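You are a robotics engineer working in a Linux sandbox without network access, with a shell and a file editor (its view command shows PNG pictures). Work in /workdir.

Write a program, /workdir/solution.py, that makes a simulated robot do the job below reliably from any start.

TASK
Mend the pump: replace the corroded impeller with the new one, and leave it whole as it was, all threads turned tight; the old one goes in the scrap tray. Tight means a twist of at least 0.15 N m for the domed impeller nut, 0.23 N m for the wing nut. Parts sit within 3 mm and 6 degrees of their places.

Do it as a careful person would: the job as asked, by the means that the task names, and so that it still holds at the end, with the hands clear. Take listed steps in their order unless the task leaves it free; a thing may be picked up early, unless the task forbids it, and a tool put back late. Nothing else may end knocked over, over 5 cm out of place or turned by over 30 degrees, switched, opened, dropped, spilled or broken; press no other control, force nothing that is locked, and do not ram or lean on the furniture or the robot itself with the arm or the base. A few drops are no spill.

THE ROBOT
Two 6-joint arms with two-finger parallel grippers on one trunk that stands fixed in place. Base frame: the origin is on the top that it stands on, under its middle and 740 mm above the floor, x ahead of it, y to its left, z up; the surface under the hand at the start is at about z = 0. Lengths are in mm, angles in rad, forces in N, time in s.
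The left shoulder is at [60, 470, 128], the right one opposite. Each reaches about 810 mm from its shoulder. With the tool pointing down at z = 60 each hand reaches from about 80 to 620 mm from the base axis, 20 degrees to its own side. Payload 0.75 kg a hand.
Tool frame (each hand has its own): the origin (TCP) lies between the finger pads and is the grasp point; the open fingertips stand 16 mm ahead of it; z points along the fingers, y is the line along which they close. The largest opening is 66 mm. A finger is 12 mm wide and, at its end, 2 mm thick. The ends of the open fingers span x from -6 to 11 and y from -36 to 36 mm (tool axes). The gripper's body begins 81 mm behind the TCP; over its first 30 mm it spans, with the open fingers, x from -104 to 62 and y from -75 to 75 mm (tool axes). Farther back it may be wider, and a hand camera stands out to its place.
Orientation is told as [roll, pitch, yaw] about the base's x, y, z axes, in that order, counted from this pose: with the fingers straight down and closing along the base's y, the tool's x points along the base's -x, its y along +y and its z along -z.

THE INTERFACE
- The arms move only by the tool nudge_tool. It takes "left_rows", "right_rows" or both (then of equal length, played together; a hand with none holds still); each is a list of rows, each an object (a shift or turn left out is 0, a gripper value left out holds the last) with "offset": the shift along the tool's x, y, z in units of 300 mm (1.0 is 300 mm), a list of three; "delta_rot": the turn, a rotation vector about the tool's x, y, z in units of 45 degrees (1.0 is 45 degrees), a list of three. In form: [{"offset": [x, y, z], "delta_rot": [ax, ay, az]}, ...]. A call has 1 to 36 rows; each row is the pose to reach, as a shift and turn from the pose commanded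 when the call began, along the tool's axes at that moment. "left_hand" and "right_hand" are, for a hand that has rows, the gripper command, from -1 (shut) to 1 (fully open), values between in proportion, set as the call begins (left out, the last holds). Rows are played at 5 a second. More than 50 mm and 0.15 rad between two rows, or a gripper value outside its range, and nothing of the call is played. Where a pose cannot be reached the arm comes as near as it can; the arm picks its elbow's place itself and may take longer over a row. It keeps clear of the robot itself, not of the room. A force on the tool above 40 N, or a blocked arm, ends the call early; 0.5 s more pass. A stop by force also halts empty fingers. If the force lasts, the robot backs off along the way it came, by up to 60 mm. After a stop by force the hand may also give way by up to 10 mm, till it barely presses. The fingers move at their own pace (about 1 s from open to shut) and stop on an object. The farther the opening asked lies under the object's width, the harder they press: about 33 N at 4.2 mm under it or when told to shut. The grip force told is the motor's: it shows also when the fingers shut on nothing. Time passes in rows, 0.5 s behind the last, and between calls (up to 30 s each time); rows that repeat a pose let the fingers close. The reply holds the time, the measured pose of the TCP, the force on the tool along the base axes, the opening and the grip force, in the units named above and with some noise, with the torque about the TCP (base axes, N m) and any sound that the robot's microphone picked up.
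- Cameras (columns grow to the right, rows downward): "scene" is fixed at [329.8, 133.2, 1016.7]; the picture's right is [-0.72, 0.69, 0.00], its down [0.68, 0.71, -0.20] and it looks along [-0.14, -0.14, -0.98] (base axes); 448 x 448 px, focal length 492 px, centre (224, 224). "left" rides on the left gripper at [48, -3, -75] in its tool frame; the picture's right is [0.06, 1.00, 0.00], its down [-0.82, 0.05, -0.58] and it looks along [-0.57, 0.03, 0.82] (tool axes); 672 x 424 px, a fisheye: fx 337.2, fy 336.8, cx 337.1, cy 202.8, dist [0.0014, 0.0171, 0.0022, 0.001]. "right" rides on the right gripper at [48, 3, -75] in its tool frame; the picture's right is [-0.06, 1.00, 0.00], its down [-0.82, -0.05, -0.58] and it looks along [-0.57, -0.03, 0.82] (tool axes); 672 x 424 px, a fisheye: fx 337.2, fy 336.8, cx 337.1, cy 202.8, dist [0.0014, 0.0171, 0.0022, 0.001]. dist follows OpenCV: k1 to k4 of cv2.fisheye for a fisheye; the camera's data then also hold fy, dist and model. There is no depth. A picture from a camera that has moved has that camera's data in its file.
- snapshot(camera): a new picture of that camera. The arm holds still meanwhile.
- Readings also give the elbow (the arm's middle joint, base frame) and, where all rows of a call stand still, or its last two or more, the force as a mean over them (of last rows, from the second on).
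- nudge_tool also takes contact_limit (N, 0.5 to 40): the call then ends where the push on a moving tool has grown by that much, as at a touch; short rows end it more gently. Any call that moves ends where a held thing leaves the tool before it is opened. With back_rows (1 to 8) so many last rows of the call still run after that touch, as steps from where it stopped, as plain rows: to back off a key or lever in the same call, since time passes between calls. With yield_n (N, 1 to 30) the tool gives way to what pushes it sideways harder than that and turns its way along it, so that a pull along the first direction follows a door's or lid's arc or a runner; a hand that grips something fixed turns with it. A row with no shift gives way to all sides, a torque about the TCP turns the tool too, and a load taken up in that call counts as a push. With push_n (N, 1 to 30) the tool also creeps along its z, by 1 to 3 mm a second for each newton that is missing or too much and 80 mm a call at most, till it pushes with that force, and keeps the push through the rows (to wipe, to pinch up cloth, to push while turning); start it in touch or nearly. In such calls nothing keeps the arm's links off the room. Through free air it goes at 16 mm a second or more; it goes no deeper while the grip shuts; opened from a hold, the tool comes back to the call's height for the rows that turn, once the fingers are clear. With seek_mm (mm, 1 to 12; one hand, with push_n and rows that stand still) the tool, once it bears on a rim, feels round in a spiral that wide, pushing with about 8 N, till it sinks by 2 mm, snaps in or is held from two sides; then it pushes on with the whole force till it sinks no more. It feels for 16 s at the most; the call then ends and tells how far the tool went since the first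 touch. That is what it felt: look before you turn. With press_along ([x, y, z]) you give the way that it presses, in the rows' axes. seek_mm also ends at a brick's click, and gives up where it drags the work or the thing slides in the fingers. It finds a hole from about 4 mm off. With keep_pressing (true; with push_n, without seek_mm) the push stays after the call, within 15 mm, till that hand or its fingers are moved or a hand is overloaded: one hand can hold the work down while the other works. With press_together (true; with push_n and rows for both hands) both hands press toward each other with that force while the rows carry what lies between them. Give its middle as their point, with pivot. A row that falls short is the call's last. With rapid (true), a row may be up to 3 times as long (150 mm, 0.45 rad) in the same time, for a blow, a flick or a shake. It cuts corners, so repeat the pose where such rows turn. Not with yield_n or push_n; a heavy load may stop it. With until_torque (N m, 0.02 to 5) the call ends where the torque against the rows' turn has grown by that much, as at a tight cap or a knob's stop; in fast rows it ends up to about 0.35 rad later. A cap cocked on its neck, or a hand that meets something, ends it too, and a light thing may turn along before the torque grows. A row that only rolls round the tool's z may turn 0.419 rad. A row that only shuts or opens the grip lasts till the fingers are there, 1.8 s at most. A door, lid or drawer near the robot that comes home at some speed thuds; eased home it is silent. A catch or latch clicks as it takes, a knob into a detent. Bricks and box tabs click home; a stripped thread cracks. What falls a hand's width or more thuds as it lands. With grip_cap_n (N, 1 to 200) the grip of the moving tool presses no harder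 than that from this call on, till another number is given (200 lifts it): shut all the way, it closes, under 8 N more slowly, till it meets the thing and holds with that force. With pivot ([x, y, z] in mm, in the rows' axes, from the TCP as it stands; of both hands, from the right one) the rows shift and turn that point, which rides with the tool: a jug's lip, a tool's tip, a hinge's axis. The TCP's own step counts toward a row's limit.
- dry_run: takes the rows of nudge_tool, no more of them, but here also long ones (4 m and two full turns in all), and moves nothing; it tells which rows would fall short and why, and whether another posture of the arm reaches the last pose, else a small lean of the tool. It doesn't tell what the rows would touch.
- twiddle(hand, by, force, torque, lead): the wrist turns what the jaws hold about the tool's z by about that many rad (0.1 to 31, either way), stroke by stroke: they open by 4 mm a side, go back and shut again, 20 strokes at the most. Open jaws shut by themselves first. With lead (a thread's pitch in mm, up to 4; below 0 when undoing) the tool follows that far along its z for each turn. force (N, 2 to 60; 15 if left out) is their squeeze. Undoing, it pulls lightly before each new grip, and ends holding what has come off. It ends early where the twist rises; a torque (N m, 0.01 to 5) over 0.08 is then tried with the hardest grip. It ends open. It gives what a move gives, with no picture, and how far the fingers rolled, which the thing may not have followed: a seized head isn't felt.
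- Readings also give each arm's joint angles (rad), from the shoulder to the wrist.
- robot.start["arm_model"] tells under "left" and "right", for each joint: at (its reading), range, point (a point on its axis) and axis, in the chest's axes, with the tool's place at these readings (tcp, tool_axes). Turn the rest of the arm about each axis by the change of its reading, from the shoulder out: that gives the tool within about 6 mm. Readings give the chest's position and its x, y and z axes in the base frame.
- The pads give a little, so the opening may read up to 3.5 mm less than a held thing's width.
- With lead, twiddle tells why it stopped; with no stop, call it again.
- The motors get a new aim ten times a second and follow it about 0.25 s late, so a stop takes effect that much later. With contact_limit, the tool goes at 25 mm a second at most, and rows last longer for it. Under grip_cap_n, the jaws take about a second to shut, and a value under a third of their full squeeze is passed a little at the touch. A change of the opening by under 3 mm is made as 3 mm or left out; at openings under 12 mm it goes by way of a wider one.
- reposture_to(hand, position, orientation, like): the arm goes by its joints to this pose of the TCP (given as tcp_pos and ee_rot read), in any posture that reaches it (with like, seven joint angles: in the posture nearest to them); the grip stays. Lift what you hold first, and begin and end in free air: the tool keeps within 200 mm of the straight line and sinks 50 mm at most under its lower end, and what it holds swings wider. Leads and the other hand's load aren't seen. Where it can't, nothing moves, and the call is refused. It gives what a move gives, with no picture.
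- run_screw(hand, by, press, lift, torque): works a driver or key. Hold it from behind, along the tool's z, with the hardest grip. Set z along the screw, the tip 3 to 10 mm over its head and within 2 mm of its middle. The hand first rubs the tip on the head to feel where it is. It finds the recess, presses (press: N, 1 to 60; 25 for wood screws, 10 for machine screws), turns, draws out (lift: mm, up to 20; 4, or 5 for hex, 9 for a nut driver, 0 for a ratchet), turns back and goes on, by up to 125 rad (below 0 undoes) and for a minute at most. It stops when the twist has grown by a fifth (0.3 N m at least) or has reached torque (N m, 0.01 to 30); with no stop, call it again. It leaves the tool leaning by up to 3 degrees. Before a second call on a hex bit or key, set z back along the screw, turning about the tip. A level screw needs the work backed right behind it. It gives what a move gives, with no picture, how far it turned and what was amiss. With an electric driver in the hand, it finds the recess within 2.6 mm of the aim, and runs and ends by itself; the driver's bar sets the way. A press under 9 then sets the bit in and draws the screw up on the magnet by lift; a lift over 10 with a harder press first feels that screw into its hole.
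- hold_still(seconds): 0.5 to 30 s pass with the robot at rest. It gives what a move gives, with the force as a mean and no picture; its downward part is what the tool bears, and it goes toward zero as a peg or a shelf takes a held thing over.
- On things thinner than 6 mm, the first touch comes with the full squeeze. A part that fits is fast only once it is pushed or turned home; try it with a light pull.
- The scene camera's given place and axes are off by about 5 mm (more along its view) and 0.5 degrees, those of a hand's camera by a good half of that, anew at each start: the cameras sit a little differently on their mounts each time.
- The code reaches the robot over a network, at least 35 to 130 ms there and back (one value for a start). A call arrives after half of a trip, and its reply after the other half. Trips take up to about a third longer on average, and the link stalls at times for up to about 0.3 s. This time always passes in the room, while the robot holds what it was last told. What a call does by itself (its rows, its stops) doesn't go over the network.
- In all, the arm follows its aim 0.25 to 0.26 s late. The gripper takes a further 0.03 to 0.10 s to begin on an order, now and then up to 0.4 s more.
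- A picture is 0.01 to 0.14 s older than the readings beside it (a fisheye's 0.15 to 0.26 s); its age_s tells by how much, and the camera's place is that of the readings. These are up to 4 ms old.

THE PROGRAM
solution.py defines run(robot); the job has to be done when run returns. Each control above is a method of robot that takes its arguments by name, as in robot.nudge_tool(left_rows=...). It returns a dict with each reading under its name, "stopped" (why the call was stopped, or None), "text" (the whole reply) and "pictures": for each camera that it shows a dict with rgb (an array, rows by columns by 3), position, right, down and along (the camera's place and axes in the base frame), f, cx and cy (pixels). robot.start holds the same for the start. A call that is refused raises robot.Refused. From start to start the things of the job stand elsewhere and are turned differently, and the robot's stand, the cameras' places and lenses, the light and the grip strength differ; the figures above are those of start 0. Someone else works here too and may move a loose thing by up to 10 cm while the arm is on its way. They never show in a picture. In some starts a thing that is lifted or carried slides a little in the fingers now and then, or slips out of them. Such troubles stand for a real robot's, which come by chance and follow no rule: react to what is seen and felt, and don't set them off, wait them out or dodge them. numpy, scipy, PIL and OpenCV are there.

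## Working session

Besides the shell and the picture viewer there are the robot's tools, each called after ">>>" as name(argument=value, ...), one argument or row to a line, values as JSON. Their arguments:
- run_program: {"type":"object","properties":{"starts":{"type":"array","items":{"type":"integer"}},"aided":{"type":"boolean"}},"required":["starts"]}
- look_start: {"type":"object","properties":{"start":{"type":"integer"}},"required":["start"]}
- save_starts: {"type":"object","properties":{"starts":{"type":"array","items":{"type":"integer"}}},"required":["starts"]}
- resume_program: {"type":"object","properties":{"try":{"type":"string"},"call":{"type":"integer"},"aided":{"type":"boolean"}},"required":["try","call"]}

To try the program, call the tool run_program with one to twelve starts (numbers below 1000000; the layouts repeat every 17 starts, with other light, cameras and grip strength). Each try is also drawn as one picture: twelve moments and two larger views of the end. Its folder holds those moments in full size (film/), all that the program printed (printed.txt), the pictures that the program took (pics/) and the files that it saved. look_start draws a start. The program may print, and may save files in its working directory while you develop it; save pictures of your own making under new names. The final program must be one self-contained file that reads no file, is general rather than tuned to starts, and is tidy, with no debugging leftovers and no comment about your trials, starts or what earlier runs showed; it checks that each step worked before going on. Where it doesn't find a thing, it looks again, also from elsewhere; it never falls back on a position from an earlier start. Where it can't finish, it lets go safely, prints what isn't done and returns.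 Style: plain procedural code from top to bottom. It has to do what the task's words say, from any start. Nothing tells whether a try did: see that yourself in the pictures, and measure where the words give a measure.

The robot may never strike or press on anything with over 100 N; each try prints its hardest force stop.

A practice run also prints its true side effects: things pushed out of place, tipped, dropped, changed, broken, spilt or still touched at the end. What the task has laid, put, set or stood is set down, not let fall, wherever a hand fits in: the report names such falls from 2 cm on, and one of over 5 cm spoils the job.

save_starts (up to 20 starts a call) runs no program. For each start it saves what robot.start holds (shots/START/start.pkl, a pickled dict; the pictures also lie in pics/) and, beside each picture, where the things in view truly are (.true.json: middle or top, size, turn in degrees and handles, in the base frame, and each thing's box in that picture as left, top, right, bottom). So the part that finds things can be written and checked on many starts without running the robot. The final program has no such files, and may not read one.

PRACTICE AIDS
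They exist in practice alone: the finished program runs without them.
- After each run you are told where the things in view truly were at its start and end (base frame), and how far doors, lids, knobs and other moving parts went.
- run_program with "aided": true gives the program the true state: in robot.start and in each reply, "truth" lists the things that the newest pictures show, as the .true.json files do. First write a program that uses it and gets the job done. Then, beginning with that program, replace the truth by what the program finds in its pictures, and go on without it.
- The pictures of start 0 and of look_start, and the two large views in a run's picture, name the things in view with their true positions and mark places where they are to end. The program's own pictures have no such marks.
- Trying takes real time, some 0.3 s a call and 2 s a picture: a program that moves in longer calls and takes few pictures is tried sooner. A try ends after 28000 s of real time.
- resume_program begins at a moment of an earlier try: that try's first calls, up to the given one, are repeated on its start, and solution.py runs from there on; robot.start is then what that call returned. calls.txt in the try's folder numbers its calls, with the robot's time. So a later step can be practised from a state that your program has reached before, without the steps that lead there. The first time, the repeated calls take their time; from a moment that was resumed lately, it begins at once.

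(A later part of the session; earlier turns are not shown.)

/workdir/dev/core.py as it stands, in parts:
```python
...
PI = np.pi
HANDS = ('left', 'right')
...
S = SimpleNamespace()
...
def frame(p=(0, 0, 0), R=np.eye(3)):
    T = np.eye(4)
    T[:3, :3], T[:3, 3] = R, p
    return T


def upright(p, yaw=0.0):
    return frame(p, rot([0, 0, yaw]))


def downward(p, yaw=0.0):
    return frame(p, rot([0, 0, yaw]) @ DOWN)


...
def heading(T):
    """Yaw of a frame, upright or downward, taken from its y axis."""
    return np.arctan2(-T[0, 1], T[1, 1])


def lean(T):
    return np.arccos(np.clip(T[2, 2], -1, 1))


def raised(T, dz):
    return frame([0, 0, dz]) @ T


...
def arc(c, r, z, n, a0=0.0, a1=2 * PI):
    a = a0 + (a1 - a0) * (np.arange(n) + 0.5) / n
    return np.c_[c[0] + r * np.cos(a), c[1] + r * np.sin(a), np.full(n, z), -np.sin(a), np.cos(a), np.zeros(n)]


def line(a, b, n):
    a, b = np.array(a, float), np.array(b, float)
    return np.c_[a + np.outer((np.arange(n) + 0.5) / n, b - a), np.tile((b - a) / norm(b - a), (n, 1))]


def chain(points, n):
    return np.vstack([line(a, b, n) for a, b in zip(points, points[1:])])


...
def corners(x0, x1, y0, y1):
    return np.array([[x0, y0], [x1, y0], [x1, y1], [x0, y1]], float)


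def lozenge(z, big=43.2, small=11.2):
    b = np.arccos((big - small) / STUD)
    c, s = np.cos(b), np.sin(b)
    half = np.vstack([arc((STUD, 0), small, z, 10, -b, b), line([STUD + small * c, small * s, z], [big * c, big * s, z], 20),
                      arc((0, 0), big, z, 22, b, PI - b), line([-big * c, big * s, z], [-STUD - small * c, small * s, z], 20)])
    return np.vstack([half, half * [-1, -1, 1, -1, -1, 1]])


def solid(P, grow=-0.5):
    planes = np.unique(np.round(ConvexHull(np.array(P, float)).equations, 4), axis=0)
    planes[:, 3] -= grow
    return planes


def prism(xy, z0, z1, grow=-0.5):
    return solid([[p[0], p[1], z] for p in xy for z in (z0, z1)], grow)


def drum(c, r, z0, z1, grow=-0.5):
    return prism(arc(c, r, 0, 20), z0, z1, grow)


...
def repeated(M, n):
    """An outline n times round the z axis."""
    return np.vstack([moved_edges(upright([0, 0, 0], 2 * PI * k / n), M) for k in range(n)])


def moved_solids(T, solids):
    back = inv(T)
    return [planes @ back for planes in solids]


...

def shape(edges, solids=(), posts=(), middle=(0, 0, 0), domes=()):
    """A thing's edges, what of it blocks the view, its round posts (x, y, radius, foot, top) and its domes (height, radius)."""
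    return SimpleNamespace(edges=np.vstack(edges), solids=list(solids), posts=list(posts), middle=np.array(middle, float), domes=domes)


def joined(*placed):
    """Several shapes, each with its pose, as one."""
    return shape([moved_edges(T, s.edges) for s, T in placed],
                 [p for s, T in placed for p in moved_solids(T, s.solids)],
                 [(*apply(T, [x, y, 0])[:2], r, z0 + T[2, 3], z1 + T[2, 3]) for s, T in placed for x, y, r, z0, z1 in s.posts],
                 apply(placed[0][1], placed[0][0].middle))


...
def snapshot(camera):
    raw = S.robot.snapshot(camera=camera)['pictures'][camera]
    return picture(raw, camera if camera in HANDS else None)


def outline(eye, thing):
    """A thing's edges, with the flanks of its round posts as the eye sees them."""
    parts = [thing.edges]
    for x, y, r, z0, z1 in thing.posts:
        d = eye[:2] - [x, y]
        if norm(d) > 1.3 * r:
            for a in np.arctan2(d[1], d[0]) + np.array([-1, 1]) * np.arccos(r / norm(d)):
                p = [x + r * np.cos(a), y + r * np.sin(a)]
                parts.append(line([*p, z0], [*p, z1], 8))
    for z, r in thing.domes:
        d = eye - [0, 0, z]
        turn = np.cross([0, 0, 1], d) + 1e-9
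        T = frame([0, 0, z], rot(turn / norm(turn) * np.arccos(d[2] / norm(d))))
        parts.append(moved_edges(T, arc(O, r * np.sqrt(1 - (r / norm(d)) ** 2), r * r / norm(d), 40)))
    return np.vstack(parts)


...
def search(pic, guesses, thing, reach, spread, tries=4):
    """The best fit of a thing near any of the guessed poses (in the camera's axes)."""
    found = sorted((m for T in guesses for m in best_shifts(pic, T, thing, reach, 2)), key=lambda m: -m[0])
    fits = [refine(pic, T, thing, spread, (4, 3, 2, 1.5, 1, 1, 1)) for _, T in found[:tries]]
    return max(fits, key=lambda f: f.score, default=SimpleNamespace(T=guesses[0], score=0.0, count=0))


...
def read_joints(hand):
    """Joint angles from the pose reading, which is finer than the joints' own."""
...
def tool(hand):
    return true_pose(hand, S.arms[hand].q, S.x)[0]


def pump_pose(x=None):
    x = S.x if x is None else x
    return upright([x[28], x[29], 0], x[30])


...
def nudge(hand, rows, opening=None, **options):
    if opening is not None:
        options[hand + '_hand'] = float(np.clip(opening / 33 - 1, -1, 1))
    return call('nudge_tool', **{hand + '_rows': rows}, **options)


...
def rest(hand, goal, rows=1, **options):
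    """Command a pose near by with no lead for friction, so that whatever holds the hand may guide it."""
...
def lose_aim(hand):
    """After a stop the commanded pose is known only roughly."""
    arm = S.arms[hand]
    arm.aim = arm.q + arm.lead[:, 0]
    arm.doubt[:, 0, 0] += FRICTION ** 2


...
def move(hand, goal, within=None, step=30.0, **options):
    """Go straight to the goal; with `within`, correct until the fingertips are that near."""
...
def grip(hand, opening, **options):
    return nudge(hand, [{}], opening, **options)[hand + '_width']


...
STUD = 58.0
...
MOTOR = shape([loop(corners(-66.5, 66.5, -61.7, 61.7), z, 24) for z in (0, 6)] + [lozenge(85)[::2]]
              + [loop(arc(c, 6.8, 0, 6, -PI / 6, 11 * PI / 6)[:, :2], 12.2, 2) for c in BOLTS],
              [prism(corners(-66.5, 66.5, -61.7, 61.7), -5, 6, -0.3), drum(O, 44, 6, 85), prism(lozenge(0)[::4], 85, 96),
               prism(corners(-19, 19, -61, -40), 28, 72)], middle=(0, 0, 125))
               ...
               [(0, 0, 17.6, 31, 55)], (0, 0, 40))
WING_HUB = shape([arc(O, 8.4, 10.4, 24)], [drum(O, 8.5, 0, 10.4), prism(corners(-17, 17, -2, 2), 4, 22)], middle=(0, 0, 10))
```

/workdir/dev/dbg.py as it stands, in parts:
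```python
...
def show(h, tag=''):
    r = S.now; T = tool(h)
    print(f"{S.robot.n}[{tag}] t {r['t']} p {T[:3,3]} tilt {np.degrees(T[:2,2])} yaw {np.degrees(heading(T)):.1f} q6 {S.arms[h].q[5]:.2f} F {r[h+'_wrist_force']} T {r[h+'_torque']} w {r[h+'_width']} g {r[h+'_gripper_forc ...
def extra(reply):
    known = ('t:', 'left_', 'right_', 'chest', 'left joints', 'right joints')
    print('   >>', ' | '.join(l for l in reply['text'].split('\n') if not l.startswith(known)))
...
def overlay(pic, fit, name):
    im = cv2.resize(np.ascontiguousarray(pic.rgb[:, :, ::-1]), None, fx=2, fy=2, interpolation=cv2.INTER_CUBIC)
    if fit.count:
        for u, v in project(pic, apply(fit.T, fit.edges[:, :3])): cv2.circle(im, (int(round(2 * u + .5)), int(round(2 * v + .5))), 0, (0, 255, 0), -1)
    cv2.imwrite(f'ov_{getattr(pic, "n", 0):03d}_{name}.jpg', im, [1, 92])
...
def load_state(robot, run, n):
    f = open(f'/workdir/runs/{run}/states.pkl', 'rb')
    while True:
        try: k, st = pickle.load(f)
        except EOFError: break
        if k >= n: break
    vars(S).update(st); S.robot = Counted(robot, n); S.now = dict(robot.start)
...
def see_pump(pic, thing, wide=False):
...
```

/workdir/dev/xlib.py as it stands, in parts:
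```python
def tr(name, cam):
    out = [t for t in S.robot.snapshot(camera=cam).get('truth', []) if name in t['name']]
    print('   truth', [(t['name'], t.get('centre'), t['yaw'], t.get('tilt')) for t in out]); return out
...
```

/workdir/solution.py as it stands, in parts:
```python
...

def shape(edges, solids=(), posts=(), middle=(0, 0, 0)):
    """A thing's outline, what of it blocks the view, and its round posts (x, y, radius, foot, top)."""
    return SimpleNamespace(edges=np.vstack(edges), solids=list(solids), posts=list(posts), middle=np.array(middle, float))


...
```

View /tmp/m.png

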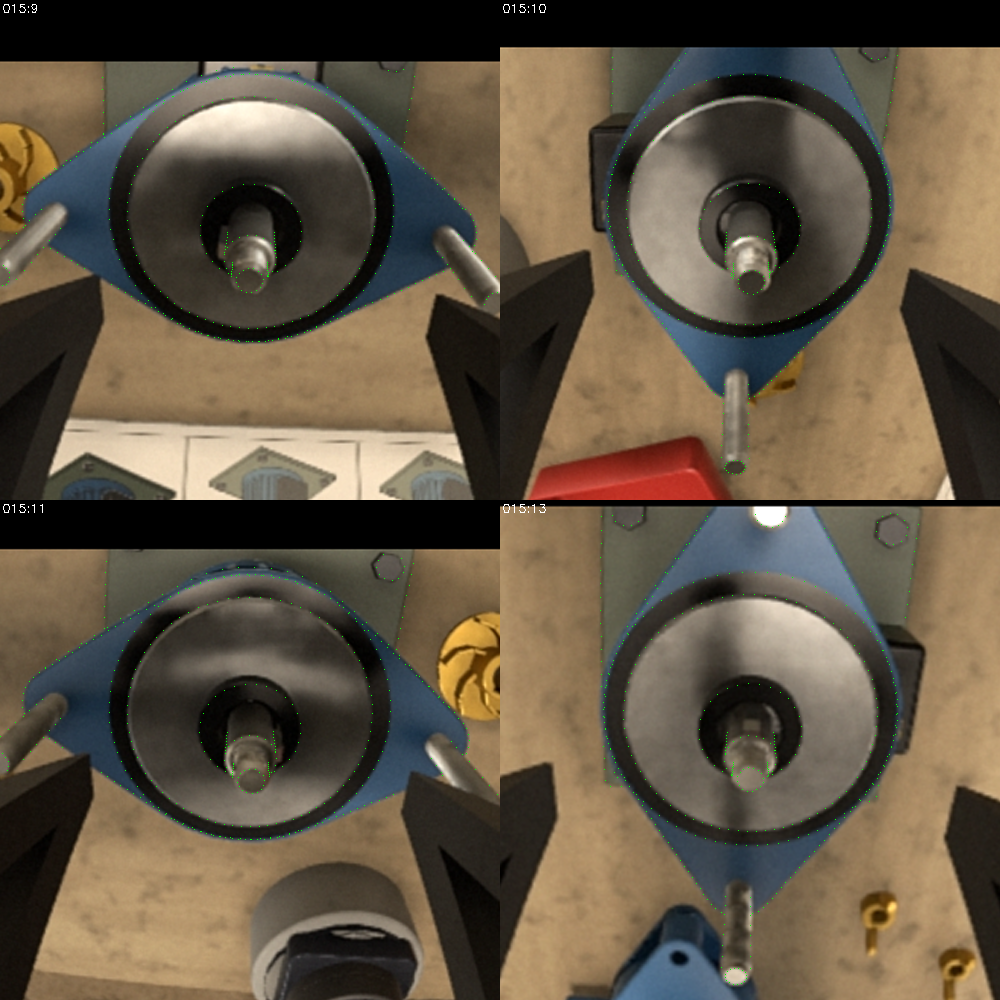

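View /tmp/m2.png

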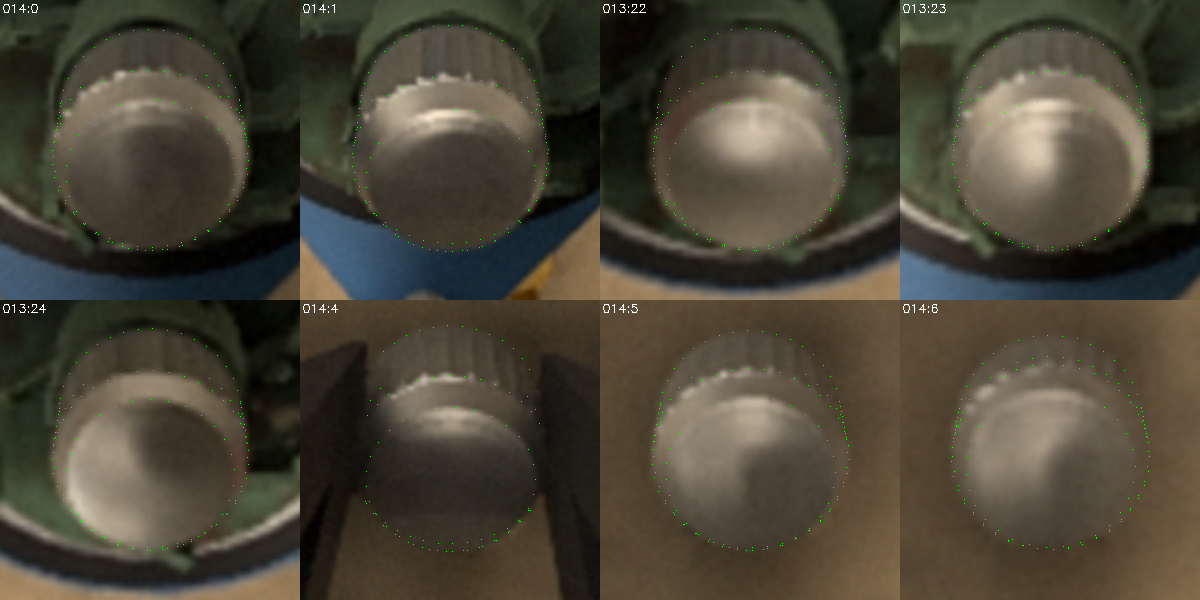

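```bash
cd /workdir; python3 - <<'E'
s=open('/workdir/dev/core.py').read()
s=s.replace('''def shape(edges, solids=(), posts=(), middle=(0, 0, 0), domes=()):
    """A thing's edges, what of it blocks the view, its round posts (x, y, radius, foot, top) and its domes (height, radius)."""
    return SimpleNamespace(edges=np.vstack(edges), solids=list(solids), posts=list(posts), middle=np.array(middle, float), domes=domes)''','''def shape(edges, solids=(), posts=(), middle=(0, 0, 0)):
    """A thing's edges, what of it blocks the view, and its round posts (x, y, radius, foot, top)."""
    return SimpleNamespace(edges=np.vstack(edges), solids=list(solids), posts=list(posts), middle=np.array(middle, float))''')
a=s.index('    for z, r in thing.domes:'); b=s.index('    return np.vstack(parts)')
s=s[:a]+s[b:]
a=s.index('WING_HUB =')
s=s[:a]+'''WING_HUB = shape([arc(O, 8.4, 10.0, 24)], [drum(O, 8.5, 0, 10), prism(corners(-17, 17, -2, 2), 4, 22)], middle=(0, 0, 10))
STUDS = [(STUD, 0), (-STUD, 0)]
FLANGE = shape([lozenge(96, 41.6, 10.8), arc(O, 41.3, 96, 80), arc(O, 35.45, 97.6, 80)] + [arc(c, 2.9, 138.1, 12) for c in STUDS],
               [drum(c, 4, 96, 137.3, -0.3) for c in STUDS], [(*c, 4, 98, 137) for c in STUDS])
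SHAFT = shape([arc(O, 13.6, 107.2, 30), arc(O, 6.1, 125.7, 20), arc(O, 2.9, 137.5, 12)],
              [drum(O, 6.1, 96, 125.7, -0.3), drum(O, 4, 96, 136.7, -0.3)], [(0, 0, 6.1, 108, 124.7), (0, 0, 4, 127.7, 136.5)])
EAR = [(5.6, 10.0), (12.3, 21.9), (16.8, 20.7), (16.7, 12.3), (8.4, 0.9)]
WING_NUT = shape([arc(O, 8.4, 10, 40), arc(O, 8.4, 0, 40), arc(O, 4.2, 10, 24)]
                 + [repeated(chain([(x, y, z) for x, z in EAR], 7), 2) for y in (-1.65, 1.65)]
                 + [repeated(line((x, -1.65, z), (x, 1.65, z), 3), 2) for x, z in EAR[1:4]],
                 [drum(O, 8.4, 0, 10, -0.3)] + [solid([(s * x, y, z) for x, z in EAR for y in (-1.65, 1.65)], -0.3) for s in (-1, 1)],
                 [(0, 0, 8.4, 0, 10)], (0, 0, 10))
DOMED_NUT = shape([arc(O, 10.1, 0, 40), arc(O, 10.1, 12.8, 40), arc(O, 8.6, 16.6, 40)],
                  [drum(O, 10.1, 0, 12.8, -0.3), drum(O, 8.6, 12, 16.6, -0.3)], [(0, 0, 10.1, 0, 12.8)], (0, 0, 10))
VANE = [(12, 0, 12), (16.1, 4.9, 12), (18.6, 11.3, 12), (18, 20.3, 12)]
IMPELLER = shape([arc(O, 27.6, 3, 70), arc(O, 11.3, 20, 44), arc(O, 6.7, 20, 24, 0.46, 2 * PI - 0.46),
                  chain([(6, 3, 20), (8.9, 3, 20), (8.9, -3, 20), (6, -3, 20)], 4), repeated(chain(VANE, 4), 6)],
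                 [drum(O, 11.3, 0, 20, -0.3), drum(O, 27.6, 0, 3, -0.3)], [(0, 0, 11.3, 12, 20)], (0, 0, 15))
'''
open('/workdir/dev/core.py','w').write(s)
E
cat >> dev/xlib.py <<'E'
def see(pic, thing, T, reach=14, sp=(3, 3, 1, .01, .01, .08), name='x'):
    f = search(pic, [inv(pic.pose) @ T], thing, reach, sp); overlay(pic, f, name)
    W = pic.pose @ f.T; t = inv(pic.tool) @ W
    print('   saw', name, round(f.score, 2), f.count, W[:3, 3], np.degrees([heading(W), lean(W)]), 'in tool', t[:3, 3], np.degrees(t[:2, 2]))
    return W
E
cat > dev/x9.py <<'E'
def run(robot):
    load_state(robot, '015_start6', 353)
    for h in HANDS: S.arms[h].q = read_joints(h)
    h = 'left'; S.tag = 'new'
    OPEN = joined((MOTOR, frame()), (FLANGE, frame()), (SHAFT, frame()))
    c = pump_pose()[:3, 3]
    move(h, downward(c + [0, 0, 190], -3.14), opening=45); see_pump(snapshot(h), OPEN)
    I = upright([202, -86, 0], np.radians(167))
    move(h, downward([190, -30, 185], -1.57))
    for yaw, z, x in ((-1.57, 90, 0), (-1.57, 60, -20), (-1.57, 50, 10)):
        move(h, downward(I[:3, 3] + [0, 0, z], yaw) @ frame([x, 0, 0]), within=1); W = see(snapshot(h), IMPELLER, I, name='imp')
    I = upright([*W[:2, 3], 0], heading(W))
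    G = downward(I[:3, 3] + [0, 0, 30.5], -1.57)
    move(h, G, within=.7, step=8); show(h, 'down'); see(snapshot(h), IMPELLER, I, name='imp')
    rest(h, G, 5, opening=0); show(h, 'grip'); W = see(snapshot(h), IMPELLER, I, name='imp'); held = inv(tool(h)) @ W
    move(h, raised(G, 60)); move(h, downward([190, -50, 160], -1.57)); move(h, downward([170, 20, 185], -1.57))
    W = see(snapshot(h), IMPELLER, tool(h) @ held, sp=(2, 2, 2, .03, .03, .05), name='held'); held = inv(tool(h)) @ W; tr('new', h)
    seat = lambda z: pump_pose() @ frame([0, 0, z]) @ inv(held)
    move(h, seat(150), within=.7); pic = snapshot(h)
    W = see(pic, IMPELLER, tool(h) @ held, sp=(2, 2, 2, .03, .03, .05), name='held'); held = inv(tool(h)) @ W
    pic.blocks += moved_solids(inv(pic.pose) @ W, IMPELLER.solids); see_pump(pic, OPEN); tr('new', h)
    move(h, seat(129), within=.5, step=6); show(h, 'over'); pic = snapshot(h)
    W = see(pic, IMPELLER, tool(h) @ held, sp=(2, 2, 2, .03, .03, .05), name='held'); tr('new', h)
    pic.blocks += moved_solids(inv(pic.pose) @ W, IMPELLER.solids); see_pump(pic, OPEN); print(inv(pump_pose()) @ pic.tool @ held)
    for k in range(3):
        r = move(h, seat(102), step=1.5, contact_limit=8); show(h, 'push'); print((inv(pump_pose()) @ tool(h) @ held)[:3, 3]); tr('new', h)
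        if (tool(h) @ held)[2, 3] < 109: break
        r = nudge(h, [{}] * 3, push_n=10, seek_mm=3); show(h, 'seek'); extra(r); lose_aim(h); tr('new', h)
    grip(h, 36); move(h, raised(tool(h), 40)); see_pump(snapshot(h), OPEN); tr('new', h)
    S.tag = 'newon'
    for yaw, z, back in ((0, 175, 5), (-1.57, 160, 0), (-3.1, 160, 0), (1.57, 175, 5)):
        move(h, downward(c + [0, 0, z], yaw) @ frame([back, 0, 0]), opening=66); see_pump(snapshot(h), joined((MOTOR, frame()), (FLANGE, frame())))
    S.robot.hold_still(seconds=.7)
E
cat dev/core.py dev/dbg.py dev/xlib.py dev/x9.py > solution.py
```

```text
(no output)
```

>>> resume_program(
  try="015_start6",
  call=354,
  aided=true,
)

```text
start 6: the program crashed; ended at 649 s after 6 calls; force stops 0; side effects: none; picture: runs/016_start6/film.png
truly, at the start (base frame, mm): new impeller middle [174.0, -48.0, 10.0], turned 167.0 degrees; blue pump casing middle [172.0, 70.0, 125.0], turned -90.0 degrees; domed impeller nut middle [160.0, 70.0, 136.0], turned -90.0 degrees; wing nut middle [160.0, 128.0, 138.0], turned -90.0 degrees; wing nut middle [160.0, 12.0, 138.0], turned -90.0 degrees; scrap top [111.0, -201.0, 4.0], turned -68.0 degrees; pump leaflet middle [416.0, 44.0, 133.0], turned -89.0 degrees; twenty tooth gear middle [400.0, 350.0, 10.0], turned -82.0 degrees; scrap tray middle [111.0, -201.0, 16.0], turned -68.0 degrees
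truly, at the end (base frame, mm): shaft seal middle [160.0, 70.0, 103.0], turned -90.0 degrees; new impeller middle [198.0, -84.0, 10.0], turned 167.0 degrees; blue pump casing middle [196.0, 273.0, 29.0], turned -90.0 degrees; domed impeller nut middle [15.0, 179.0, 10.0], turned -92.0 degrees; wing nut middle [36.0, 232.0, 11.0], turned -100.0 degrees; wing nut middle [87.0, 198.0, 11.0], turned -100.0 degrees; corroded impeller middle [-66.0, 249.0, 10.0], turned -90.0 degrees; scrap top [111.0, -201.0, 4.0], turned -68.0 degrees; scrap tray middle [111.0, -201.0, 16.0], turned -68.0 degrees; pump leaflet middle [416.0, 44.0, 133.0], turned -89.0 degrees
pump fit 0.73 482 [ 0.06  0.16 -0.3  -0.28 -0.01  0.06]
   saw imp 0.53 234 [196.34 -87.36  -0.03] [167.5    0.14] in tool [-0.94 -5.47 89.47] [-0.12  0.07]
Traceback (most recent call last):
  File "solution.py", line 739, in run
    move(h, downward(I[:3, 3] + [0, 0, z], yaw) @ frame([x, 0, 0]), within=1); W = see(snapshot(h), IMPELLER, I, name='imp')
    ~~~~^^^^^^^^^^^^^^^^^^^^^^^^^^^^^^^^^^^^^^^^^^^^^^^^^^^^^^^^^^^^^^^^^^^^^
  File "solution.py", line 535, in move
    raise Failed(f'the {hand} arm cannot reach {goal[:3, 3].round()}')
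<run_path>.Failed: the left arm cannot reach [ 202. -106.   60.]
```

```bash
cd /workdir; cut -c1-190 runs/016*/printed.txt | head -16; tail -2 runs/016*/calls.txt
```

```text
pump fit 0.73 482 [ 0.06  0.16 -0.3  -0.28 -0.01  0.06]
   saw imp 0.53 234 [196.34 -87.36  -0.03] [167.5    0.14] in tool [-0.94 -5.47 89.47] [-0.12  0.07]
Traceback (most recent call last):
  File "solution.py", line 739, in run
    move(h, downward(I[:3, 3] + [0, 0, z], yaw) @ frame([x, 0, 0]), within=1); W = see(snapshot(h), IMPELLER, I, name='imp')
    ~~~~^^^^^^^^^^^^^^^^^^^^^^^^^^^^^^^^^^^^^^^^^^^^^^^^^^^^^^^^^^^^^^^^^^^^^
  File "solution.py", line 535, in move
    raise Failed(f'the {hand} arm cannot reach {goal[:3, 3].round()}')
<run_path>.Failed: the left arm cannot reach [ 202. -106.   60.]
359 649.0 s nudge_tool
360 649.1 s snapshot
```

```bash
cd /workdir; wc -l dev/*.py; ls runs
```

```text
   19 dev/ba.py
   36 dev/ba1.py
   25 dev/ba2.py
   32 dev/ba3.py
   24 dev/ba4.py
   48 dev/ba5.py
   32 dev/base.py
  629 dev/core.py
   73 dev/dbg.py
   23 dev/e1.py
   24 dev/e2.py
   32 dev/e3.py
   16 dev/e4.py
   17 dev/fing.py
   48 dev/fing2.py
   40 dev/fit1.py
   16 dev/fit2.py
   19 dev/mont.py
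   57 dev/off.py
  184 dev/vis.py
   27 dev/x1.py
   21 dev/x2.py
    8 dev/x3.py
   60 dev/x4.py
   47 dev/x5.py
   51 dev/x6.py
   25 dev/x7.py
   38 dev/x8.py
   33 dev/x9.py
   26 dev/xlib.py
 1730 total
002_start6
003_start6
004_start6
005_start6
006_start6
007_start6
008_start1
009_start1
009_start6
010_start6
011_start6
012_start6
013_start6
014_start6
015_start6
016_start6
```

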